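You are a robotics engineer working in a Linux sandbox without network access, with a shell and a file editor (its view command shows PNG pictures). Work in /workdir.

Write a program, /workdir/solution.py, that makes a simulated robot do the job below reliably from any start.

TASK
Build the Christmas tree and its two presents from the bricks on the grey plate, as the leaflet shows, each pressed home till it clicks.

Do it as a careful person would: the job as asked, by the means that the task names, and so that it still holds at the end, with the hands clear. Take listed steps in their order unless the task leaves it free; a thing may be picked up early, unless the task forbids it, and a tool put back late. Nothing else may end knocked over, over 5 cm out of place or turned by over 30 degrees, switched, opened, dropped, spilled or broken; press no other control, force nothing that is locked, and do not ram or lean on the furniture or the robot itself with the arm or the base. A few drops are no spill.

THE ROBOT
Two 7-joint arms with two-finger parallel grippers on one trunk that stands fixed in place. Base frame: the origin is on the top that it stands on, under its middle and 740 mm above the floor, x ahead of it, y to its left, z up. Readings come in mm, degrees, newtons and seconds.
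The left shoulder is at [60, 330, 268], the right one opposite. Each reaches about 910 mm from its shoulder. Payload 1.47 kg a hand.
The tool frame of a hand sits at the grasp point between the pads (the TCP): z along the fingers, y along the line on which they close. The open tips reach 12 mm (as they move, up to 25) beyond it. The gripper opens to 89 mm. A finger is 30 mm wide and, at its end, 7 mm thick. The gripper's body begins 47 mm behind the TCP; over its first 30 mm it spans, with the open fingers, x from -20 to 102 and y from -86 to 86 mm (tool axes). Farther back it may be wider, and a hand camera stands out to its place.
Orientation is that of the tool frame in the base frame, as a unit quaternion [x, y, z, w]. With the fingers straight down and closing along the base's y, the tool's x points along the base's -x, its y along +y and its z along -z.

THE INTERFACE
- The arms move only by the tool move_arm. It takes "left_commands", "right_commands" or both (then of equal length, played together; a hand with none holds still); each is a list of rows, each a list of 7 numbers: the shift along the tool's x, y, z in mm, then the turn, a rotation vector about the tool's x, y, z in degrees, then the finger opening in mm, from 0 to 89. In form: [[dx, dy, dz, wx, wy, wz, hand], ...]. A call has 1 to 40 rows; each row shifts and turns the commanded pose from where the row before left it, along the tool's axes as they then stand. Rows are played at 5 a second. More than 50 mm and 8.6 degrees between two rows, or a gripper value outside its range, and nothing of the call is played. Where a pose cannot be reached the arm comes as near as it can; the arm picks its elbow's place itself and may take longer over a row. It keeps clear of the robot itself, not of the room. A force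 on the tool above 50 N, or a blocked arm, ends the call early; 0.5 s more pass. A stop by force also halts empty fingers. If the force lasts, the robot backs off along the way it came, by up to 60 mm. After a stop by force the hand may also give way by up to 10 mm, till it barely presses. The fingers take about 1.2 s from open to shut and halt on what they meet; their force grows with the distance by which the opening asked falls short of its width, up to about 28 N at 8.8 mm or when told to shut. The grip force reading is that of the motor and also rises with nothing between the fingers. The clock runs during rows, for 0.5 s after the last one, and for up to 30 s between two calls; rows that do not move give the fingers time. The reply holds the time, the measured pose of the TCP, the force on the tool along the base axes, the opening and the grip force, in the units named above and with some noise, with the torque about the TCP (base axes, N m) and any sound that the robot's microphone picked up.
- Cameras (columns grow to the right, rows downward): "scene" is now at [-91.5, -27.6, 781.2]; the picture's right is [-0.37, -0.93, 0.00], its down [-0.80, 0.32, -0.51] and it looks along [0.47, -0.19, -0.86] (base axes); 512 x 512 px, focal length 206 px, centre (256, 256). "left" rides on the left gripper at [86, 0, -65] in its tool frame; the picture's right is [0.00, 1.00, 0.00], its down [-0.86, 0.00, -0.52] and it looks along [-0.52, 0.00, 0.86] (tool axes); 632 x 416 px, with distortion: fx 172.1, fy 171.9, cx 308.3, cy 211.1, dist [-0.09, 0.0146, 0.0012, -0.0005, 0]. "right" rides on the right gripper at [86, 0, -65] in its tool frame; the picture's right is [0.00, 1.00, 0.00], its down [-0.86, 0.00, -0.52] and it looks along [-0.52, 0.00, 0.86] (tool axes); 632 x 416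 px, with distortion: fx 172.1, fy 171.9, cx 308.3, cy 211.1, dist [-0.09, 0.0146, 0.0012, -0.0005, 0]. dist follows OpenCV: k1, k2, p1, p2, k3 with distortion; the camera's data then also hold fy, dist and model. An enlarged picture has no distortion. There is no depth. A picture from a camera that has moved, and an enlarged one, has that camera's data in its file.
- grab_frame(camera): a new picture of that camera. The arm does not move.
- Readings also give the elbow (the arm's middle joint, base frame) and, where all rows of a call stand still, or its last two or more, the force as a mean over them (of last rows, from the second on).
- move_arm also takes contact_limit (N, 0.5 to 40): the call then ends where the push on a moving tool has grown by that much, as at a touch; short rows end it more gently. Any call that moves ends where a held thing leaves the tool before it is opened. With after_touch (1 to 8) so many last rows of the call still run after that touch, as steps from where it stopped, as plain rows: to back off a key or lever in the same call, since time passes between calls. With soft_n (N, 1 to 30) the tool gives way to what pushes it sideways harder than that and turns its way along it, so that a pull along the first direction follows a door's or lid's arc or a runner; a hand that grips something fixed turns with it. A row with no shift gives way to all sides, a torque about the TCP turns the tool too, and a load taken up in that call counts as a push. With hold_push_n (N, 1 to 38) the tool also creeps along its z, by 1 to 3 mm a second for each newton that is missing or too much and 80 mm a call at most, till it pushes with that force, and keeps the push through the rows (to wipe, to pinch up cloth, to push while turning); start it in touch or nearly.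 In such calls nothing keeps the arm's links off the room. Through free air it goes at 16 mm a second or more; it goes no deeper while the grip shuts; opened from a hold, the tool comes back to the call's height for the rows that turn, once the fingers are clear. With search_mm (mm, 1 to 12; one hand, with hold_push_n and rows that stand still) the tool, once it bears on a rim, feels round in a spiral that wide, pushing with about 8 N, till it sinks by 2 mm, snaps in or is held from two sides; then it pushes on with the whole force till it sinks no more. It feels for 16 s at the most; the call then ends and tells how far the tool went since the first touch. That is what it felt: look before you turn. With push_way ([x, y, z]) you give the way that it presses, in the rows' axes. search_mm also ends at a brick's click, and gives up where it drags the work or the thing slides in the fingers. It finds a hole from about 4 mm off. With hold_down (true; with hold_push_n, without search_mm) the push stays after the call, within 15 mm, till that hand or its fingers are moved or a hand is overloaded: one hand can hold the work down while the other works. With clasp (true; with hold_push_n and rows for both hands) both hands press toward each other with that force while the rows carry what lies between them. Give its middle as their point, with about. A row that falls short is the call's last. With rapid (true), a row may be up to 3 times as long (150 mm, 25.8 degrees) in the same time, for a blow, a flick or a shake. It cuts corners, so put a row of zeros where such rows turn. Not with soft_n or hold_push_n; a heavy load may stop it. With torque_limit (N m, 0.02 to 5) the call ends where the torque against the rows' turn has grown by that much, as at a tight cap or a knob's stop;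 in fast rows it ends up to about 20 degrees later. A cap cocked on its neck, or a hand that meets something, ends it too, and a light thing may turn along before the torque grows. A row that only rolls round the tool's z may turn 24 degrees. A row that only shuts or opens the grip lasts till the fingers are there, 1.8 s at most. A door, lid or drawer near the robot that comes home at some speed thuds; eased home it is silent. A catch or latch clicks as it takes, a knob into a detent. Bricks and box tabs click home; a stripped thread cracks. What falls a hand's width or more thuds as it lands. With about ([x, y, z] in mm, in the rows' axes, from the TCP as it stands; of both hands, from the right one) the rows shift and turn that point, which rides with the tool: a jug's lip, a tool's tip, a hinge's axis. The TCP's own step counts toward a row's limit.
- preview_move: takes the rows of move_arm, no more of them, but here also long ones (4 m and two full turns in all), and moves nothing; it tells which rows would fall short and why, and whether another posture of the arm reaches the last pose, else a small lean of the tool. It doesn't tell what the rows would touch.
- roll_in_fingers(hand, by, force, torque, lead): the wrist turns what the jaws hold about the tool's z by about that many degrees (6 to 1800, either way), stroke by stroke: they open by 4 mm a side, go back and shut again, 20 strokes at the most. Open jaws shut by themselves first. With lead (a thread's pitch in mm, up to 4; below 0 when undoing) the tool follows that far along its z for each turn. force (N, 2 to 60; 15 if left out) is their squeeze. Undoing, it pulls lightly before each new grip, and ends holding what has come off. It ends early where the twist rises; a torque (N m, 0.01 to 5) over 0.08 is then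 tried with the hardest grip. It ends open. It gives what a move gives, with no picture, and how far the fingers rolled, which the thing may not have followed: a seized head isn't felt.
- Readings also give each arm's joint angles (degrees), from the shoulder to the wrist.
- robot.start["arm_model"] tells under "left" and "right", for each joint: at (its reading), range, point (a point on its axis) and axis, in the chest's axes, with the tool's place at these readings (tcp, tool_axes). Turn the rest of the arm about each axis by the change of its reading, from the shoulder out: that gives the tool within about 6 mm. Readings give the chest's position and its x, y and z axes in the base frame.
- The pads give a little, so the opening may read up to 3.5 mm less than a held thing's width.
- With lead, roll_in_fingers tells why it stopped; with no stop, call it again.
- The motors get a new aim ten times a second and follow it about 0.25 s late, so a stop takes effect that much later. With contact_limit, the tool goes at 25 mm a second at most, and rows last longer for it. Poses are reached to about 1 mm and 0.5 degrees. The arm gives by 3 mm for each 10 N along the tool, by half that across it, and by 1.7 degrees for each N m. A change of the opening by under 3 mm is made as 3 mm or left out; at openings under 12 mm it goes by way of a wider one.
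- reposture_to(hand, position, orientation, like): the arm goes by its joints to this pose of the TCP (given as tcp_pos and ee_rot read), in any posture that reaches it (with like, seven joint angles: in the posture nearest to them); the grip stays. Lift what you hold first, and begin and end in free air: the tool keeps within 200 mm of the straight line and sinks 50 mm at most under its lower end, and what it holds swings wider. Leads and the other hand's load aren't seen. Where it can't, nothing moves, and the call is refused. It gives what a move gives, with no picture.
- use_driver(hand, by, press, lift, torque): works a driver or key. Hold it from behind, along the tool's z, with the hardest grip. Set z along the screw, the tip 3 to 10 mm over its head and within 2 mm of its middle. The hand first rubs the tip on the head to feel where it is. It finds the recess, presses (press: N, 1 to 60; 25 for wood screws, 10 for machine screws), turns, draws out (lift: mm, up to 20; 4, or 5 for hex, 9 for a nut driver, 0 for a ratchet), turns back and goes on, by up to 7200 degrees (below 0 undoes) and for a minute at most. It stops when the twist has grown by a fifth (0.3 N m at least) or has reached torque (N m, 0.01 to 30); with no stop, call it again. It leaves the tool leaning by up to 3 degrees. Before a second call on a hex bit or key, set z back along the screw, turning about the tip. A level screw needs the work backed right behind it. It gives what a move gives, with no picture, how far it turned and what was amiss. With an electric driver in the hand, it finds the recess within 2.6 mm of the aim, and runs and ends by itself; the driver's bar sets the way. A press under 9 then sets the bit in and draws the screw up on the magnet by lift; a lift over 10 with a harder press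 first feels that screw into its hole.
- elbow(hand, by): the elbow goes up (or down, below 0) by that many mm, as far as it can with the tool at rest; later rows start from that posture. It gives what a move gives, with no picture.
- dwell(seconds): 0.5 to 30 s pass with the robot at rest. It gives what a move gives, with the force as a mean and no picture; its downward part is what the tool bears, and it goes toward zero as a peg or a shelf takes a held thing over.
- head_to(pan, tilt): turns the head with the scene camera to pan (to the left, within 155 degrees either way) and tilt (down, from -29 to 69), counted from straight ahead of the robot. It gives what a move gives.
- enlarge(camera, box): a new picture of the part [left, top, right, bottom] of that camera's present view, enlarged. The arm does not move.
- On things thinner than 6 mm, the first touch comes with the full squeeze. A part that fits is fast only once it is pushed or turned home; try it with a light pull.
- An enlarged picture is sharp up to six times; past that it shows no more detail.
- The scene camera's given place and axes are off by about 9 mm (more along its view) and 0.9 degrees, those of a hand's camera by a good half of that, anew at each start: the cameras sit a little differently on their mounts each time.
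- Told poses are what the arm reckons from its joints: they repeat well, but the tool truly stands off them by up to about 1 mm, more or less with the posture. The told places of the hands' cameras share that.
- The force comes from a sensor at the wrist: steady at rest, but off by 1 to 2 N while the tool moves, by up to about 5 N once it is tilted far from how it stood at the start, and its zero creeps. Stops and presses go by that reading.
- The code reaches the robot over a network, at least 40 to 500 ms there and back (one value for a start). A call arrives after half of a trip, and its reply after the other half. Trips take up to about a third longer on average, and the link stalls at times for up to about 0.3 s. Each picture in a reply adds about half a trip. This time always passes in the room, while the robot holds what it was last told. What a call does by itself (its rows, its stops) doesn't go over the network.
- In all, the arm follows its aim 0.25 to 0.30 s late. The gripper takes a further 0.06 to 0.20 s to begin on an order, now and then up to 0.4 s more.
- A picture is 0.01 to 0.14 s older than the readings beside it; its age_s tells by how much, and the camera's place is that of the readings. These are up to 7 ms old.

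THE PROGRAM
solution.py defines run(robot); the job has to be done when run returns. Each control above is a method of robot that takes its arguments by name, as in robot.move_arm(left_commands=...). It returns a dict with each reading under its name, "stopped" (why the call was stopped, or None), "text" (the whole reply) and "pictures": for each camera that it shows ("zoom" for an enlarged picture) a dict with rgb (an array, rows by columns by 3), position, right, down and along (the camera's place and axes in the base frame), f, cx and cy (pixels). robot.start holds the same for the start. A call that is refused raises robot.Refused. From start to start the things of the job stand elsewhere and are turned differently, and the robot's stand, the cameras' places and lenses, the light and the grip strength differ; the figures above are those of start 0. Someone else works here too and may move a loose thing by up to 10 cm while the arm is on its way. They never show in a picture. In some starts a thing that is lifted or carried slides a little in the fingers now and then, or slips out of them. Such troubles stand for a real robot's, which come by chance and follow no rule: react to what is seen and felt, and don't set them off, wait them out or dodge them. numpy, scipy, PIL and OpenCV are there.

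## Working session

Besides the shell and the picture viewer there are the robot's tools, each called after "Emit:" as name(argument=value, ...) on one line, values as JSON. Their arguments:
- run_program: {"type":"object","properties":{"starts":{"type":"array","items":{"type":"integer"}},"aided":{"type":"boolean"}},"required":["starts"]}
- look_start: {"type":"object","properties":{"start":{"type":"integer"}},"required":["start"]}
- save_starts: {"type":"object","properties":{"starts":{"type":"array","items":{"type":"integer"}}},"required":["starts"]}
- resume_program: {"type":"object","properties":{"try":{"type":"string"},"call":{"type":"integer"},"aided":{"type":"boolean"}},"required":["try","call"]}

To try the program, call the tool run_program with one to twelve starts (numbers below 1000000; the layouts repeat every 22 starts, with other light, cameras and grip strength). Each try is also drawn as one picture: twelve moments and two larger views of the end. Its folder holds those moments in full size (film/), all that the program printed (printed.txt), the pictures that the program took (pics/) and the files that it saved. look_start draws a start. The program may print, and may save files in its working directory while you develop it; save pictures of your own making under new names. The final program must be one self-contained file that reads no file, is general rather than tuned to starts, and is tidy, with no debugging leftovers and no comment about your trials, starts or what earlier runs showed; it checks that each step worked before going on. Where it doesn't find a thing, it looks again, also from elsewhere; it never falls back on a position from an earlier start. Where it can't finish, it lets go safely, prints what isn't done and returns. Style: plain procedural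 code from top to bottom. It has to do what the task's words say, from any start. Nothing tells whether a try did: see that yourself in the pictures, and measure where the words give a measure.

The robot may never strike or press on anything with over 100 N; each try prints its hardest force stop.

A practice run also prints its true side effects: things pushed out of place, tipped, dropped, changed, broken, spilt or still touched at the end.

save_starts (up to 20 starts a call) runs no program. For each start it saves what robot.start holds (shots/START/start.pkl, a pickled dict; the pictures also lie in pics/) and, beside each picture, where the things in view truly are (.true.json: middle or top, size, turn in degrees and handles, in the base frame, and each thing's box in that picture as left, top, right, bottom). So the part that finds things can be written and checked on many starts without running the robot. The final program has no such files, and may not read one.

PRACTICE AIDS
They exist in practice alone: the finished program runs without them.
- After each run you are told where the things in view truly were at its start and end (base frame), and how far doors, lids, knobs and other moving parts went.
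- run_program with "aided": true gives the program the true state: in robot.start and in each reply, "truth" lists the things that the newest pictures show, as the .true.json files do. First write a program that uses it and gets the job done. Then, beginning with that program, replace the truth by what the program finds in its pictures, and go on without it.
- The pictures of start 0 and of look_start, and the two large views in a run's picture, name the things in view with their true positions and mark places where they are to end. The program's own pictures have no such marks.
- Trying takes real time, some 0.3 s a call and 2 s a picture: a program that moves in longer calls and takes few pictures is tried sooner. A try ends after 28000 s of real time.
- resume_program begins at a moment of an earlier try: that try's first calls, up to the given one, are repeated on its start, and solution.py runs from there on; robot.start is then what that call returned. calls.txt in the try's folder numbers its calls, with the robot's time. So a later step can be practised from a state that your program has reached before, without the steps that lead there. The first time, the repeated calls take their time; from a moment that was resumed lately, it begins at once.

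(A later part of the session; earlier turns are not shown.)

```bash
cd /workdir && ls && wc -l src/*.py devlog.py && cat src/00_head.py src/10_geom.py src/20_arm.py
```

```text
__pycache__
build.py
collect.py
core.py
data
dev.py
devlog.py
kin.py
pics
runs
shots
solution.py
src
start0
tmp
truthw.py
   56 src/00_head.py
  171 src/10_geom.py
  179 src/20_arm.py
   67 src/30_move.py
  150 src/40_see.py
   63 src/42_search.py
  122 src/50_bricks.py
  138 src/55_survey.py
  143 src/60_plan.py
  157 src/70_act.py
   68 src/80_run.py
   58 devlog.py
 1372 total
"""Build the brick Christmas tree and its two presents on the grey plate.

Lengths are in mm and angles in degrees. A pose is a 4 x 4 matrix. A brick's frame sits in the middle
of its underside, with z toward the studs and x along its length (down the slope of a sloped brick).
"""
import itertools
from collections import Counter
from types import SimpleNamespace

import cv2
import numpy as np
from scipy.optimize import least_squares
from scipy.spatial import ConvexHull
from scipy.spatial.transform import Rotation

# ---------------------------------------------------------------- the job

PITCH, HEIGHT, PLATE_HEIGHT, SLOPE_LIP = 16.0, 19.2, 6.4, 6.7
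STUD, STUD_RADIUS, HOLE_RADIUS = 4.2, 4.6, 2.86
BOARD, RIM = (330.0, 142.5, 10.0), 6.0  # half its length and width, and its height

# Studs along x and y, and the turn after which the part looks the same again.
KINDS = {"plate": (8, 6, 180), "2x6": (6, 2, 180), "2x4": (4, 2, 180),
         "2x2": (2, 2, 90), "round": (2, 2, 90), "slope": (2, 2, 360)}

# The leaflet's steps in their order: colour, kind, x, y on the plate, layer, turn.
STEPS = [("red", "2x4", 0, 16, 0, 0),
         ("green", "2x6", 0, 16, 1, 0),
         ("orange", "2x2", 0, 16, 2, 0),
         ("green", "slope", 32, 16, 2, 0),
         ("green", "slope", -32, 16, 2, 180),
         ("green", "2x4", 0, 16, 3, 0),
         ("green", "slope", 16, 16, 4, 0),
         ("green", "slope", -16, 16, 4, 180),
         ("green", "2x2", 0, 16, 5, 0),
         ("yellow", "round", 0, 16, 6, 0),
         ("red", "2x2", 48, -32, 0, 0),
         ("blue", "2x2", -48, -32, 0, 0)]

# Each colour's range of hue, saturation and brightness.
COLOURS = {"red": (-20, 11, 0.42, 1, 0.1, 2), "orange": (11, 29.5, 0.74, 1, 0.15, 2),
           "yellow": (29.5, 60, 0.76, 1, 0.15, 2), "green": (80, 165, 0.27, 1, 0.08, 2),
           "blue": (205, 250, 0.4, 1, 0.12, 2), "grey": (0, 360, 0, 0.19, 0.25, 2),
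           "card": (0, 360, 0, 0.3, 0.25, 2), "mat": (0, 360, 0, 0.45, 0, 0.55), "glare": (0, 360, 0, 1, 0.93, 2)}
BRICK_COLOURS = ("red", "orange", "yellow", "green", "blue")

HANDS = ("left", "right")

# What the program knows: the last readings, the cameras' corrections and where things are.
world = SimpleNamespace()


class Trouble(Exception):
    """A step did not work out as planned."""


# ---------------------------------------------------------------- poses and shapes

def shift(x=0.0, y=0.0, z=0.0):
    T = np.eye(4)
    T[:3, 3] = x, y, z
    return T


def turn(x=0.0, y=0.0, z=0.0):
    """The pose that turns about this rotation vector."""
    T = np.eye(4)
    T[:3, :3] = Rotation.from_rotvec([x, y, z], degrees=True).as_matrix()
    return T


def inverse(T):
    return np.linalg.inv(T)


def apply(T, points):
    return np.asarray(points, float) @ T[:3, :3].T + T[:3, 3]


def twist(T):
    """A pose as six numbers: its shift and its rotation vector."""
    return np.r_[T[:3, 3], Rotation.from_matrix(T[:3, :3]).as_rotvec(degrees=True)]


def untwist(v):
    return shift(*v[:3]) @ turn(*v[3:])


def heading(T):
    return np.degrees(np.arctan2(T[1, 0] - T[0, 1], T[0, 0] + T[1, 1]))


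def tilt(T):
    return np.degrees(np.arccos(np.clip(T[2, 2], -1, 1)))


def levelled(T, z):
    """The level pose at this height that has T's place and heading."""
    return shift(T[0, 3], T[1, 3], z) @ turn(z=heading(T))


def apart(A, B):
    """The level distance between two poses."""
    return np.linalg.norm(A[:2, 3] - B[:2, 3])


FINGERS_DOWN = turn(x=180)
UP = np.array([0.0, 0.0, 1.0])
NOTHING = np.zeros((0, 10, 4))


def box(x0, x1, y0, y1, z0, z1):
    return np.array(list(itertools.product((x0, x1), (y0, y1), (z0, z1))), float)


def circle(radius, z, count):
    a = (np.arange(count) + 0.5) * 2 * np.pi / count
    return np.c_[radius * np.cos(a), radius * np.sin(a), np.full(count, z)]


def solid(corners, grow=0.0):
    """A convex body as a stack of one: ten planes, each negative on the inside."""
    planes = np.unique(np.round(ConvexHull(corners).equations, 5) + 0.0, axis=0)
    return np.resize(planes - [0, 0, 0, grow], (1, 10, 4))


def column(x, y, radius, z0, z1):
    return solid(np.r_[circle(radius, z0, 8), circle(radius, z1, 8)] + [x, y, 0])


def moved(T, solids):
    return solids @ inverse(T)


def outline(corners):
    return list(zip(corners, np.roll(corners, -1, 0)))


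def make_shape(lines, loops, solids, spacing=2):
    """A thing as points on its edges, the edges' directions there, and solids that hide them."""
    points = list(loops)
    ways = [np.roll(loop, -1, 0) - np.roll(loop, 1, 0) for loop in loops]
    for p, q in lines:
        count = max(2, round(np.linalg.norm(q - p) / spacing))
        points.append(p + (q - p) * np.linspace(0, 1, count + 2)[1:-1, None])
        ways.append(np.tile(q - p, (count, 1)))
    ways = np.concatenate(ways)
    return SimpleNamespace(points=np.concatenate(points), ways=ways / np.linalg.norm(ways, axis=1)[:, None],
                           solids=np.concatenate(solids))


def part_shape(kind):
    """The shape of a brick or of the plate, with its outermost corners and the block that it fills."""
    nx, ny, _ = KINDS[kind]
    a, b = nx * PITCH / 2 - 0.13, ny * PITCH / 2 - 0.13
    top = PLATE_HEIGHT if kind == "plate" else HEIGHT
    studs = [np.array([(i - (nx - 1) / 2) * PITCH, (j - (ny - 1) / 2) * PITCH, 0])
             for i in range(1 if kind == "slope" else nx) for j in range(ny)]
    loops = [circle(radius, top + STUD, count) + stud
             for stud in studs for radius, count in ((HOLE_RADIUS, 12), (STUD_RADIUS, 8))]
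    if kind == "round":
        corners = np.r_[circle(a, 0, 24), circle(a, top, 24)]
        body, lines = column(0, 0, a, 0, top), []
        loops += [circle(a, 0, 48), circle(a, top, 48)]
    else:
        profile = [(-a, 0), (a, 0), (a, top), (-a, top)]
        if kind == "slope":
            profile[2:3] = [(a, SLOPE_LIP), (0, top)]
        near, far = (np.array([(x, y, z) for x, z in profile]) for y in (-b, b))
        corners = np.r_[near, far]
        body, lines = solid(corners), [*zip(near, far), *outline(near), *outline(far)]
    if kind == "plate":  # its foot is lost in its own shadow
        lines = [(p, q) for p, q in lines if p[2] and q[2]]
    shape = make_shape(lines, loops, [body] + [column(x, y, STUD_RADIUS, top - 2, top + STUD) for x, y, _ in studs])
    corners = np.concatenate([corners] + [circle(STUD_RADIUS, top + STUD, 6) + stud for stud in studs])
    shape.corners = corners[ConvexHull(corners).vertices]
    shape.half, shape.block = np.array([a, b]), solid(box(-a, a, -b, b, 0, top + STUD))
    return shape


def rectangle(a, b, z):
    return np.array([(-a, -b, z), (a, -b, z), (a, b, z), (-a, b, z)], float)


SHAPES = {kind: part_shape(kind) for kind in KINDS}

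# The ways in which each kind can lie, upright first, with the turn after which that looks the same again.
LIES = {kind: [(np.eye(4), KINDS[kind][2]), (turn(x=180), KINDS[kind][2]), (turn(x=90), 360)] for kind in KINDS}
LIES["2x4"].append((turn(y=90), 360))
LIES["2x6"].append((turn(y=90), 360))
LIES["round"].append((turn(x=90) @ turn(z=45), 360))
LIES["slope"] += [(turn(x=-90), 360), (turn(y=-90), 360), (turn(y=142), 360)]

# The board is seen by the dark mat inside its rim.
BOARD_SOLID = solid(box(-BOARD[0], BOARD[0], -BOARD[1], BOARD[1], 0, BOARD[2]))
SHAPES["board"] = make_shape(outline(rectangle(BOARD[0] - RIM, BOARD[1] - RIM, BOARD[2])), [], [BOARD_SOLID], 10)

# The leaflet is a leaning card, with a foot and a stand behind it. Its y points away from the reader.
CARD = np.array([(-210, -96, 3), (210, -96, 3), (210, 59, 266), (-210, 59, 266)], float)
FOOT = rectangle(210, 96, 2)
STAND = np.array([(x, y, z) for x in (-150, 150) for y, z in ((-90, 0), (96, 0), (50, 245))], float)
LEAFLET_PARTS = [np.r_[CARD, CARD + [0, 3, -1.5]], np.r_[FOOT, FOOT - [0, 0, 2]], STAND]
SHAPES["leaflet"] = make_shape(outline(CARD) + outline(FOOT)[1:], [], [solid(part) for part in LEAFLET_PARTS], 10)


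def seat(step):
    """Where a step's brick belongs, in the plate's frame."""
    _, _, x, y, layer, angle = step
    return shift(x, y, PLATE_HEIGHT + layer * HEIGHT) @ turn(z=angle)


def build_parts():
    """The plate and what is built on it, as kinds and poses in the plate's frame."""
    return [("plate", np.eye(4))] + [(step[1], seat(step)) for step in world.built]


def build_shape():
    """The plate and what is built on it as one shape, without the studs that are covered."""
    parts = [(SHAPES[kind], T) for kind, T in build_parts()]
    points = np.concatenate([apply(T, shape.points) for shape, T in parts])
    ways = np.concatenate([shape.ways @ T[:3, :3].T for shape, T in parts])
    bare = depth_outside(points, np.concatenate([moved(T, shape.solids[:1]) for shape, T in parts])) > -1
    return SimpleNamespace(points=points[bare], ways=ways[bare],
                           solids=np.concatenate([moved(T, shape.solids) for shape, T in parts]),
                           corners=np.concatenate([apply(T, shape.corners) for shape, T in parts]))


# ---------------------------------------------------------------- the arms' kinematics and room

SHOULDERS = {"left": np.array([60.0, 330, 268]), "right": np.array([60.0, -330, 268])}
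MIRROR = {"left": -1, "right": 1}
LINKS = np.array([(0, 0, 0), (0, 0, 293), (52.5, 0, 0), (-77.5, 0, 342.5), (0, 0, 0), (-76, 0, 97), (0, 0, 149.8)])
LOWEST = np.array([-120, -90, -100, 12, -170, -88, -168.0])
HIGHEST = np.array([120, 100, 100, 173, 170, 140, 168.0])

HEAD_POLE = column(-45, 0, 75, 0, 900)
PARKED = np.array([10, -25, 0, 95, 0, 110, 0.0])

# Spheres that cover the right arm: the link, the middle in that link's frame, the radius.
ARM_SPHERES = np.array([(1, 0, 80, 0, 56), (1, 0, 85, 60, 54), (1, 0, 70, 120, 58), (1, 0, 10, 165, 58),
                        (2, 15, 0, -58, 60), (3, 0, 0, 0, 62), (3, 0, -70, 0, 60), (3, -35, -75, 55, 56),
                        (3, -70, -45, 110, 58), (3, -77, 0, 160, 52), (4, 0, 0, -130, 48), (4, 0, -35, -80, 48),
                        (4, 0, -60, -40, 48), (4, 0, -55, 0, 52), (5, 0, 5, 0, 52), (5, -60, 0, 10, 56),
                        (5, -76, 0, 65, 46)], float)


def other(hand):
    return HANDS[hand == "left"]


def forward(hand, joints):
    """For each row of joint angles: the tool's pose, and the joints' places and axes and the links' axes."""
    q = np.radians(np.atleast_2d(joints))
    R = np.tile(np.eye(3), (len(q), 1, 1))
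    p = np.tile(SHOULDERS[hand], (len(q), 1))
    places, axes, frames = [], [], []
    for i, link in enumerate(LINKS):
        axis = np.array([0, 1, 0]) if i % 2 else np.array([0, 0, MIRROR[hand]])
        places.append(p)
        axes.append(R @ axis)
        R = R @ Rotation.from_rotvec(q[:, i, None] * axis).as_matrix()
        frames.append(R)
        p = p + R @ link
    T = np.tile(np.eye(4), (len(q), 1, 1))
    T[:, :3, :3], T[:, :3, 3] = R * [-1, -1, 1], p
    return T, np.stack(places, 1), np.stack(axes, 1), np.stack(frames, 1)


def solve_joints(hand, goals, joints, rounds=30):
    """Joint angles near the given ones for each goal pose, and whether they reach it."""
    q = np.array(np.atleast_2d(joints), float)
    ease = np.array([1, 1, 0.3, 1, 1, 1, 1])
    for _ in range(rounds):
        T, places, axes, _ = forward(hand, q)
        miss = np.c_[(goals[..., :3, 3] - T[:, :3, 3]) / 300,
                     Rotation.from_matrix(goals[..., :3, :3] @ T[:, :3, :3].transpose(0, 2, 1)).as_rotvec()]
        size = np.linalg.norm(miss, axis=1)
        if size.max() < 1e-4:
            break
        miss /= np.maximum(1, size / 0.4)[:, None]
        free = ease * np.where((q <= LOWEST) | (q >= HIGHEST), 0.1, 1)
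        J = np.concatenate([np.cross(axes, T[:, None, :3, 3] - places) / 300, axes], 2) * free[..., None]
        step = J @ np.linalg.solve(J.transpose(0, 2, 1) @ J + 5e-4 * np.eye(6), miss[..., None])
        q = np.clip(q + np.degrees(free * step[..., 0]), LOWEST, HIGHEST)
    return q, size < 2e-3


def postures(hand, goals):
    """An elbow-up posture for each goal pose, and whether it reaches it."""
    goals = np.asarray(goals).reshape(-1, 4, 4)
    wrist = goals[:, :3, 3] - 247 * goals[:, :3, 2] - SHOULDERS[hand]
    q = np.tile([0, 10, 0, 115, 0, 55, 0.0], (len(goals), 1))
    q[:, 0] = MIRROR[hand] * np.degrees(np.arctan2(wrist[:, 1], wrist[:, 0]))
    roll = inverse(forward(hand, q)[0]) @ goals
    q[:, 6] = MIRROR[hand] * np.degrees(np.arctan2(roll[:, 1, 0] - roll[:, 0, 1], roll[:, 0, 0] + roll[:, 1, 1]))
    return solve_joints(hand, goals, np.clip(q, LOWEST, HIGHEST))


def tip_reach(gap):
    """How far the finger tips stand beyond the tool point at this opening."""
    return np.sqrt(55 ** 2 - (gap / 2 - 9.5) ** 2) - 30


def hand_spheres(gap):
    """Spheres (x, y, z, radius) that cover the fingers, the gripper's body and its camera."""
    y, z = gap / 2, tip_reach(gap)
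    finger = [(x, y + dy, z - dz, 0) for x in (-16, -8, 0, 8, 16) for dy in (0, 7) for dz in (0, 14)]
    finger += [(x, y + 14, z - 10, 0) for x in (-7, 7)] + [(x, y + 4, z - 30, 4) for x in (-12, 12)]
    finger += [(0, y + 12, z - 46, 13), (0, y + 26, z - 60, 11), (0, y * 0.7 + 44, z - 72, 12),
               (0, 32, -70, 27), (0, 22, -105, 34), (0, 12, -148, 44)]
    body = [(0, 0, -70, 27), (94, 0, -80, 20), (65, 0, -105, 10), (-45, 0, -103, 24)]
    return np.r_[finger, np.multiply(finger, [1, -1, 1, 1]), body]


def arm_spheres(hand, joints):
    _, places, _, frames = forward(hand, joints)
    link = ARM_SPHERES[:, 0].astype(int)
    middles = ARM_SPHERES[:, 1:4] * [1, MIRROR[hand], 1]
    return places[:, link] + np.einsum("nsij,sj->nsi", frames[:, link], middles), ARM_SPHERES[:, 4]


def depth_outside(points, solids):
    """How far each point lies outside the nearest solid."""
    planes = solids.reshape(-1, 4)
    outside = points @ planes[:, :3].T + planes[:, 3]
    return outside.reshape(*points.shape[:-1], *solids.shape[:2]).max(-1).min(-1)


def obstacles(without=None):
    """Everything that a hand has to keep clear of, as solids."""
    solids = [solid(box(-2000, 2000, -2000, 2000, -500, 0)), HEAD_POLE]
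    solids += [column(x, y, 78, 0, 335) for x, y, _ in SHOULDERS.values()]
    solids += [moved(world.leaflet, solid(part, 10)) for part in LEAFLET_PARTS]
    solids.append(moved(world.board, BOARD_SOLID))
    solids += [moved(world.plate @ T, SHAPES[kind].block) for kind, T in build_parts()]
    solids += [moved(b.pose, SHAPES[b.kind].block) for b in world.loose if b is not without]
    return np.concatenate(solids)


def hand_room(tools, spheres, solids):
    """The free room around the hand at each of these poses of the tool."""
    tools = np.asarray(tools).reshape(-1, 4, 4)
    middles = spheres[:, :3] @ tools[:, :3, :3].transpose(0, 2, 1) + tools[:, None, :3, 3]
    return (depth_outside(middles, solids) - spheres[:, 3]).min(1)


def arm_room(hand, joints, other_joints):
    """The free room between the arm's links and the leaflet, the table's things and the other arm."""
    middles, radii = arm_spheres(hand, joints)
    solids = [solid(box(-2000, 2000, -2000, 2000, -500, 40)), HEAD_POLE]
    solids += [moved(world.leaflet, solid(part)) for part in LEAFLET_PARTS]
    solids += [moved(world.plate @ T, SHAPES[kind].block) for kind, T in build_parts()]
    room = depth_outside(middles, np.concatenate(solids)) - radii
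    room[:, :2] += 25  # the shoulder only turns on the spot and needs less margin
    theirs, their_radii = arm_spheres(other(hand), other_joints)
    theirs = np.r_[theirs[0], apply(forward(other(hand), other_joints)[0][0], [(0, 0, -110), (30, 0, -40)])]
    between = np.linalg.norm(middles[:, :, None] - theirs, axis=3) - radii[:, None] - np.r_[their_radii, 70, 90]
    return np.minimum(room.min(1), between.min((1, 2)) - 25)


def reachable(hand, tools, spheres, margin, without=None):
    """A posture for each pose of the tool, and whether the arm can take it with this much room round the hand."""
    tools = np.reshape(tools, (-1, 4, 4))
    joints, fine = np.zeros((len(tools), 7)), hand_room(tools, spheres, obstacles(without)) > margin
    if fine.any():
        q, reached = postures(hand, tools[fine])
        joints[fine] = q
        fine[fine] = reached & (np.minimum(q - LOWEST, HIGHEST - q).min(1) > 3) & (arm_room(hand, q, PARKED) > 10)
    return joints, fine


def carried_spheres(hand):
    """The hand's spheres as it is now, with those of the brick that it holds."""
    spheres = hand_spheres(world.state[hand + "_finger_gap"])
    held = world.held[hand]
    if held:
        a, b = SHAPES[held.kind].half
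        points = [(x, y, 0) for x in np.linspace(-a, a, 7) for y in (-b, 0, b)]
        spheres = np.r_[spheres, np.c_[apply(held.grip, points), np.zeros(len(points))]]
    return spheres


def plan_path(hand, goal):
    """Postures to pass through on the way to this one, with the arm raised as far as needed."""
    start = joint_angles(hand)
    spheres, solids = carried_spheres(hand), obstacles()
    best = None
    for up_start, up_goal in sorted(itertools.product((0, 5, 10, 18, 30, 45), repeat=2), key=sum):
        stops = [start]
        for q, up in ((start, up_start), (goal, up_goal)):
            if up:
                stops.append(np.clip(q - np.multiply(up, [0, 0.6, 0, 0.6, 0, -0.6, 0]), LOWEST, HIGHEST))
        stops.append(goal)
        q = np.concatenate([np.linspace(a, b, int(abs(b - a).max() / 3) + 2) for a, b in zip(stops, stops[1:])])
        room = np.minimum(hand_room(forward(hand, q)[0], spheres, solids),
                          arm_room(hand, q, joint_angles(other(hand))) - 10)
        spare = room.min() - min(15, room[0] - 2, room[-1] - 2)
        if spare >= 0:
            return stops[1:]
        if room.min() > 2 and (best is None or room.min() > best[0]):
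            best = room.min(), stops[1:]
    if best is None:
        raise Trouble("there is no clear way for the arm")
    return best[1]
```

```bash
cd /workdir && cat src/30_move.py src/40_see.py src/42_search.py src/50_bricks.py
```

```text
# ---------------------------------------------------------------- moving

def tool_pose(hand):
    T = shift(*world.state[hand + "_tcp_pos"])
    T[:3, :3] = Rotation.from_quat(world.state[hand + "_ee_rot"]).as_matrix()
    return T


def joint_angles(hand):
    return np.array(world.state[hand + "_joint angles"], float)


def play(hand, rows, **options):
    """Play rows of shifts and turns at the hand's present opening."""
    rows = [[float(v) for v in row] + [float(world.gap[hand])] for row in rows]
    world.state = world.robot.move_arm(**{hand + "_commands": rows}, **options)
    return world.state["stopped"]


def rows_between(start, goal, step=25):
    """Rows that take the tool along a straight line."""
    way = twist(inverse(start) @ goal)
    count = int(max(np.linalg.norm(way[:3]) / step, np.linalg.norm(way[3:]) / 6)) + 1
    return [np.r_[turn(*(-way[3:] * i / count))[:3, :3] @ way[:3], way[3:]] / count for i in range(count)]


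def move_straight(hand, goal, step=25, **options):
    return play(hand, rows_between(tool_pose(hand), goal, step), **options)


def set_gap(hand, gap):
    if gap != world.gap[hand]:
        world.gap[hand] = gap
        play(hand, [np.zeros(6)])


def swing(hand, goal):
    """Go to a posture by the joints, in legs so short that the tool stays near a straight line."""
    start = joint_angles(hand)
    way = forward(hand, np.linspace(start, goal, 9))[0]
    places = way[:, :3, 3]
    stray = np.linalg.norm(places - np.linspace(places[0], places[-1], 9), axis=1).max()
    if stray > 110 or places[:, 2].min() < min(places[0, 2], places[-1, 2]) - 25:
        swing(hand, (start + goal) / 2)
        swing(hand, goal)
        return
    try:
        world.state = world.robot.reposture_to(
            hand=hand, position=places[-1].tolist(), like=goal.tolist(),
            orientation=Rotation.from_matrix(way[-1, :3, :3]).as_quat().tolist())
    except world.robot.Refused as refusal:
        raise Trouble(f"the arm refused a move: {refusal}")
    if world.state["stopped"] or np.linalg.norm(tool_pose(hand)[:3, 3] - places[-1]) > 8:
        raise Trouble(f"the arm did not arrive: {world.state['stopped']}")


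def travel(hand, goal):
    """Take the arm to a posture along a clear path."""
    for stop in plan_path(hand, goal):
        swing(hand, stop)


def park(hand):
    if np.abs(joint_angles(hand) - PARKED).max() > 15:
        travel(hand, PARKED)


# ---------------------------------------------------------------- pictures and edge fits

def told_pose(picture):
    T = shift(*picture["position"])
    T[:3, :3] = Rotation.from_matrix(np.c_[picture["right"], picture["down"], picture["along"]]).as_matrix()
    return T


def hand_solids(gap):
    """The fingers and the gripper's body as they hide things from the hand's camera."""
    y, z = gap / 2, tip_reach(gap)
    finger = np.r_[box(-17, 17, y, y + 8, z - 42, z + 0.5), box(-9, 9, y, y + 16, z - 42, z - 8)]
    link = np.r_[box(-13, 13, y, y + 26, z - 45, z - 35), box(-13, 13, 10, 85, -62, -60)]
    parts = [part * [1, side, 1] for part in (finger, link) for side in (1, -1)]
    return np.concatenate([solid(part) for part in parts + [box(-38, 38, -56, 56, -150, -44)]])


def make_view(picture, camera):
    """A picture with its camera's corrected pose, its colour gradients and what the hand hides in it."""
    smooth = cv2.GaussianBlur(picture["rgb"].astype(np.float32), (0, 0), 0.9)
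    gx, gy = (cv2.Sobel(smooth, cv2.CV_32F, dx, 1 - dx, scale=1 / 8) for dx in (1, 0))
    level = (cv2.GaussianBlur(smooth.max(2), (0, 0), 3) + 40) / 170
    tensor = np.dstack([(gx * gx).sum(2), (gx * gy).sum(2), (gy * gy).sum(2)]) / level[..., None] ** 2
    tool, hiding = None, NOTHING
    if camera in HANDS:
        tool = told_pose(picture) @ inverse(world.mount[camera])
        hiding = moved(tool, hand_solids(world.state[camera + "_finger_gap"]))
    return SimpleNamespace(smooth=smooth, tensor=tensor, f=picture["f"], tool=tool, hiding=hiding,
                           centre=np.array([picture["cx"], picture["cy"]]) - 0.5, size=np.array(smooth.shape[1::-1]),
                           told=told_pose(picture), pose=told_pose(picture) @ world.correction[camera])


def look(hand, points):
    """An enlarged view from a hand's camera that takes in these points."""
    lens = world.lenses[hand]
    size = np.array(lens["rgb"].shape[1::-1])
    p = apply(inverse(tool_pose(hand) @ world.mount[hand] @ world.correction[hand]), points)
    p = np.c_[np.clip(p[:, :2] / np.maximum(p[:, 2:], 10), -2.5, 2.5), np.ones(len(p))]
    matrix = np.array([[lens["f"], 0, lens["cx"]], [0, lens["fy"], lens["cy"]], [0, 0, 1]])
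    pixels = cv2.projectPoints(p, np.zeros(3), np.zeros(3), matrix, np.array(lens["dist"]))[0][:, 0]
    low, high = np.clip([pixels.min(0), pixels.max(0)], 0, size)
    half = size * np.clip(((high - low) / size).max(), 1 / 6, 1) / 2
    centre = np.clip((low + high) / 2, half, size - half)
    reply = world.robot.enlarge(camera=hand, box=[round(v) for v in (*(centre - half), *(centre + half))])
    return make_view(reply["pictures"]["zoom"], hand)


def around(place, radius, height=25):
    """Points that mark out the room around a place."""
    return np.r_[circle(radius, -height / 2, 8), circle(radius, height / 2, 8)] + place


def project(view, points):
    p = apply(inverse(view.pose), points)
    return view.f * p[..., :2] / np.maximum(p[..., 2:], 1) + view.centre


def on_level(view, pixels, z):
    """The points at this height that these pixels show."""
    rays = np.insert((np.asarray(pixels) - view.centre) / view.f, 2, 1, axis=-1) @ view.pose[:3, :3].T
    return view.pose[:3, 3] + rays * (z - view.pose[2, 3]) / np.minimum(rays[..., 2:], -1e-3)


def pixels_per_mm(view, T):
    return view.f / max((inverse(view.pose) @ T)[2, 3], 30)


def in_picture(view, pixels, margin=3):
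    return ((pixels > margin) & (pixels < view.size - 1 - margin)).all(-1)


def hidden(points, eye, solids):
    """Which points the solids hide from the eye."""
    planes = solids.reshape(-1, 4).astype(np.float32)
    here = (points.astype(np.float32) @ planes[:, :3].T + planes[:, 3] + 0.2).reshape(len(points), len(solids), 10)
    there = (planes[:, :3] @ eye + planes[:, 3] + 0.2).astype(np.float32).reshape(-1, 10)
    crossing = here / (here - there + 1e-6)
    enter = np.where(here > 0, np.where(there < 0, crossing, 2), 0).max(2)
    leave = np.where((here <= 0) & (there > 0), crossing, 1).min(2)
    return (enter < leave).any(1)


def seen_edges(view, shape, T, others=NOTHING, most=1200):
    """The shape's edge points and directions that the camera can see with the shape at this pose."""
    pick = np.linspace(0, len(shape.points) - 1, min(most, len(shape.points))).astype(int)
    pick = pick[in_picture(view, project(view, apply(T, shape.points[pick])))]
    solids = np.r_[shape.solids, view.hiding @ T, others @ T]
    pick = pick[~hidden(shape.points[pick], apply(inverse(T), view.pose[:3, 3]), solids)]
    return shape.points[pick], shape.ways[pick]


def edge_normals(view, T, points, ways):
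    pixels = project(view, apply(T, points))
    along = project(view, apply(T, points + 0.1 * ways)) - pixels
    return pixels, along[:, ::-1] * [1, -1] / (np.linalg.norm(along, axis=1)[:, None] + 1e-9)


def edge_strength(tensor, nx, ny):
    """How strongly the colour changes across a line with this normal, less the change along it."""
    across = tensor[..., 0] * nx ** 2 + 2 * tensor[..., 1] * nx * ny + tensor[..., 2] * ny ** 2
    return np.sqrt(np.maximum(across - 3 * (tensor[..., 0] + tensor[..., 2] - across), 0))


def nearest_edges(view, pixels, normals, reach):
    """For each pixel: how far along its normal the likeliest edge lies, and how clear that is (0 to 1)."""
    steps = np.arange(-int(reach) - 2, int(reach) + 3)
    samples = (pixels[:, None] + normals[:, None] * steps[:, None]).astype(np.float32)
    tensor = cv2.remap(view.tensor, samples[..., 0], samples[..., 1], cv2.INTER_LINEAR)
    strength = edge_strength(tensor, normals[:, :1], normals[:, 1:])
    before, here, after = strength[:, :-2], strength[:, 1:-1], strength[:, 2:]
    offset = steps[1:-1] + 0.5 * (after - before) / np.maximum(2 * here - before - after, 1e-3)
    clear = here ** 2 / (here ** 2 + 3.0 ** 2) * ((here >= before) & (here > after))
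    best = np.argmax(clear * here ** 0.3 * np.exp(-np.minimum((offset / reach) ** 2, 30)), axis=1)
    rows = np.arange(len(best))
    return np.clip(offset[rows, best], -reach - 2, reach + 2), clear[rows, best]


def fit_edges(view, shape, T, freedom, reach, others=NOTHING):
    """Move a shape from this pose until its edges lie on the picture's. Returns the pose and the match.

    freedom tells how far it may be off along and about its own axes; reach, how far to look for edges.
    """
    start, scale = T, pixels_per_mm(view, T)
    stiffness = np.diag(1 / np.square(freedom))
    for round_, radius in enumerate(np.geomspace(max(reach * scale, 2), 1.5, 10)):
        if round_ % 4 == 0:
            points, ways = seen_edges(view, shape, T, others)
            if len(points) < 20:
                return T, 0.0
        pixels, normals = edge_normals(view, T, points, ways)
        offset, clear = nearest_edges(view, pixels, normals, radius)
        in_camera = inverse(view.pose) @ T
        p = apply(in_camera, points)
        pull = np.c_[normals, -(normals * p[:, :2]).sum(1) / p[:, 2]] * view.f / p[:, 2:] @ in_camera[:3, :3]
        J = np.c_[pull, np.radians(np.cross(points, pull))]
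        drift, step = twist(inverse(start) @ T), np.zeros(6)
        for _ in range(3):
            weight = clear / (1 + ((offset - J @ step) / (0.5 * radius)) ** 2) / radius ** 2
            step = np.linalg.solve(J.T * weight @ J + stiffness, J.T @ (weight * offset) - stiffness @ drift)
        T = T @ untwist(step)
    return T, edge_match(view, T, points, ways)


def edge_match(view, T, points, ways):
    """The share of these edge points that lie on an edge of the picture."""
    tolerance = max(1.2, 0.3 * pixels_per_mm(view, T))
    offset, clear = nearest_edges(view, *edge_normals(view, T, points, ways), tolerance)
    return float(np.mean(clear * np.exp(-0.5 * (offset / tolerance) ** 2)))


# ---------------------------------------------------------------- searching a picture

def colour_mask(view, colour):
    first, last, palest, fullest, darkest, brightest = COLOURS[colour]
    hue, saturation, value = cv2.split(cv2.cvtColor(view.smooth / 255, cv2.COLOR_RGB2HSV))
    return (((hue - first) % 360 <= last - first) & (palest <= saturation) & (saturation <= fullest)
            & (darkest <= value) & (value <= brightest)).astype(np.uint8)


def disc(radius):
    return cv2.getStructuringElement(cv2.MORPH_ELLIPSE, (2 * max(1, round(radius)) + 1,) * 2)


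def silhouette(view, corners):
    """The pixels that a convex thing with these corners covers."""
    mask = np.zeros(view.size[::-1], np.uint8)
    cv2.fillConvexPoly(mask, cv2.convexHull(np.clip(project(view, corners), -9999, 9999).astype(np.int32)), 1)
    return mask


def evidence(view, spread):
    """For eight directions: how clearly an edge of that direction passes within spread pixels of each pixel."""
    maps = []
    for angle in np.arange(8) * np.pi / 8:
        strength = edge_strength(view.tensor, float(np.cos(angle)), float(np.sin(angle))) ** 2
        maps.append(cv2.GaussianBlur(cv2.dilate(strength / (strength + 5.0 ** 2), disc(spread)), (0, 0), spread / 2))
    return np.stack(maps)


def search(view, shape, poses, offsets, maps, mask):
    """For each pose, the offset at which the shape best matches the edges and the mask. Best first."""
    def lookup(points):
        pixels = project(view, apply(T, points) + offsets[:, None])
        x, y = np.clip(pixels + 0.5, 0, view.size - 1).astype(int).transpose(2, 0, 1)
        return y, x

    found = []
    for T in poses:
        points, ways = seen_edges(view, shape, T, most=150)
        if len(points) < 20:
            continue
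        normals = edge_normals(view, T, points, ways)[1]
        sector = np.round(np.arctan2(normals[:, 1], normals[:, 0]) * 8 / np.pi).astype(int) % 8
        inner = 0.8 * points[::3] + 0.2 * points.mean(0)
        scores = maps[(sector, *lookup(points))].mean(1) + 0.5 * mask[lookup(inner)].mean(1)
        found.append((scores.max(), shift(*offsets[scores.argmax()]) @ T))
    return sorted(found, key=lambda item: -item[0])


def grid(half_x, half_y, step):
    x, y = (np.arange(-(half // step), half // step + 1) * step for half in (half_x, half_y))
    return np.array(list(itertools.product(x, y, [0])), float)


def best_fit(view, shape, found, freedom, reach, others=NOTHING):
    """The best of the edge fits from the search's first few poses."""
    if not found:
        return None, 0.0
    fits = [fit_edges(view, shape, T, freedom, reach, others) for _, T in found[:5]]
    fits.append(fit_edges(view, shape, max(fits, key=lambda fit: fit[1])[0], freedom, reach, others))
    return max(fits, key=lambda fit: fit[1])


# ---------------------------------------------------------------- finding the bricks

def middle(T):
    """The middle of a brick at this pose."""
    return apply(T, [0, 0, HEIGHT / 2])


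def inside_board(points):
    """How far points lie inside the board's ends and its sides."""
    return BOARD[:2] - np.abs(apply(inverse(world.board), points)[..., :2])


def known_parts():
    return [(kind, world.plate @ T) for kind, T in build_parts()] + [(b.kind, b.pose) for b in world.loose]


def bodies(parts):
    return np.concatenate([NOTHING] + [moved(T, SHAPES[kind].solids[:1]) for kind, T in parts])


def blobs(view, colour):
    """Patches of this colour near the board that no known brick explains, as masks and places. Largest first."""
    scale = pixels_per_mm(view, shift(*on_level(view, view.size / 2, 20)))
    explained = silhouette(view, apply(world.leaflet, CARD))
    for kind, T in known_parts():
        if kind != "plate" and colour != "grey":
            explained |= silhouette(view, apply(T, SHAPES[kind].corners))
    mask = colour_mask(view, colour) > cv2.dilate(explained, disc(2 * scale))
    mask = cv2.morphologyEx(mask.astype(np.uint8), cv2.MORPH_OPEN, disc(0.7 * scale))
    mask = cv2.morphologyEx(mask, cv2.MORPH_CLOSE, disc(3 * scale))
    found = []
    for contour in cv2.findContours(mask, cv2.RETR_EXTERNAL, cv2.CHAIN_APPROX_SIMPLE)[0]:
        corners = on_level(view, cv2.convexHull(contour)[:, 0], 20)
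        place = (corners.min(0) + corners.max(0)) / 2
        area = cv2.contourArea(corners[:, :2].astype(np.float32))
        if 250 < area < 30000 and inside_board(place).min() > -250:
            found.append(SimpleNamespace(mask=silhouette(view, corners), place=place, area=area, colour=colour,
                                         whole=in_picture(view, contour[:, 0]).all()))
    return sorted(found, key=lambda blob: -blob.area)


def supports(view, place, askew):
    """What a brick that is seen at this place may lie on: a height, and how it leans there."""
    inside = inside_board(place)
    levels = [BOARD[2]] * int(inside.min() > -15) + [0] * int(inside.min() < 0)
    for kind, T in known_parts():
        top = apply(T, SHAPES[kind].corners)[:, 2].max()
        over = apply(inverse(T), on_level(view, project(view, place), top + 12))
        if (np.abs(over[:2]) < SHAPES[kind].half + 6).all():
            levels.append(top)
    if askew:
        return [(levels[0], turn(*axis)) for axis in circle(22, 0, 6)]
    options = [(level, np.eye(4)) for level in levels]
    for axis in np.flatnonzero((inside < 18) & (inside.min() > -60)):
        outward = world.board[:3, axis] * np.sign(apply(inverse(world.board), place)[axis])
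        options += [(0, turn(*np.cross(angle * UP, outward))) for angle in (12, 22, 33)]
    return options


def set_down(kind, T, level):
    """The pose T, moved up or down until the part's lowest corner is at this level."""
    return shift(z=level - apply(T, SHAPES[kind].corners)[:, 2].min()) @ T


def identify(view, blob, lies, askew):
    """The brick that best explains a blob, with its match. lies is the slice of LIES to try."""
    scale = pixels_per_mm(view, shift(*blob.place))
    maps, mask = evidence(view, 1.6 * scale), blob.mask | colour_mask(view, "glare")
    near = cv2.distanceTransform(1 - blob.mask, cv2.DIST_L2, 3) < (14 if blob.area < 1500 else 1) * scale
    best = SimpleNamespace(match=0, worth=0)
    for kind in sorted({kind for colour, kind, *_ in STEPS[len(world.built):] if colour == blob.colour}):
        shape, found = SHAPES[kind], []
        if shape.half.prod() > max(0.7 * blob.area, 300):
            continue
        for level, lean in supports(view, blob.place, askew):
            place, offsets = on_level(view, project(view, blob.place), level + 12), grid(70, 70, 2.4)
            x, y = np.clip(project(view, place + offsets), 0, view.size - 1).astype(int).T
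            poses = [set_down(kind, shift(*place) @ lean @ turn(z=angle) @ lie @ shift(z=-HEIGHT / 2), level)
                     for lie, symmetry in LIES[kind][lies]
                     for angle in np.arange(0, symmetry, 5 if shape.half[0] > 20 else 7.5)]
            found += search(view, shape, poses, offsets[near[y, x]], maps, mask)
        found.sort(key=lambda item: -item[0])
        T, match = best_fit(view, shape, found, (4, 4, 3, 4, 4, 6), 2.5, bodies(known_parts()))
        if match:
            covered = silhouette(view, apply(T, shape.corners))
            worth = match + 0.3 * covered[blob.mask > 0].mean() + 0.3 * mask[covered > 0].mean()
            if worth > best.worth:
                best = SimpleNamespace(colour=blob.colour, kind=kind, pose=T, match=match, worth=worth)
    return best


def missing_bricks():
    """The colours and kinds that are still needed but whose places are not known."""
    return Counter(step[:2] for step in STEPS[len(world.built):]) - Counter((b.colour, b.kind) for b in world.loose)


def in_full_view(view, brick):
    corners = apply(brick.pose, SHAPES[brick.kind].corners)
    others = bodies(part for part in known_parts() if part[1] is not brick.pose)
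    return (in_picture(view, project(view, corners), 8).all()
            and hidden(corners, view.pose[:3, 3], np.r_[view.hiding, others]).mean() < 0.25)


def update_bricks(view):
    """Forget the loose bricks that this view should show in full, and note the ones that it does show."""
    world.loose = [brick for brick in world.loose if not in_full_view(view, brick)]
    for colour in BRICK_COLOURS:
        tried = []
        while any(colour == missing for missing, _ in missing_bricks()) or not tried:
            blob = next((blob for blob in blobs(view, colour) if blob.whole
                         and all(np.linalg.norm(blob.place - place) > 5 for place in tried)), None)
            if blob is None:
                break
            tried.append(blob.place)
            brick = identify(view, blob, slice(1), False)
            for lies, askew in ((slice(1, None), False), (slice(None), True)):
                if brick.match < 0.72:
                    brick = max(brick, identify(view, blob, lies, askew), key=lambda b: b.worth)
            if brick.match > 0.55:
                world.loose.append(brick)
```

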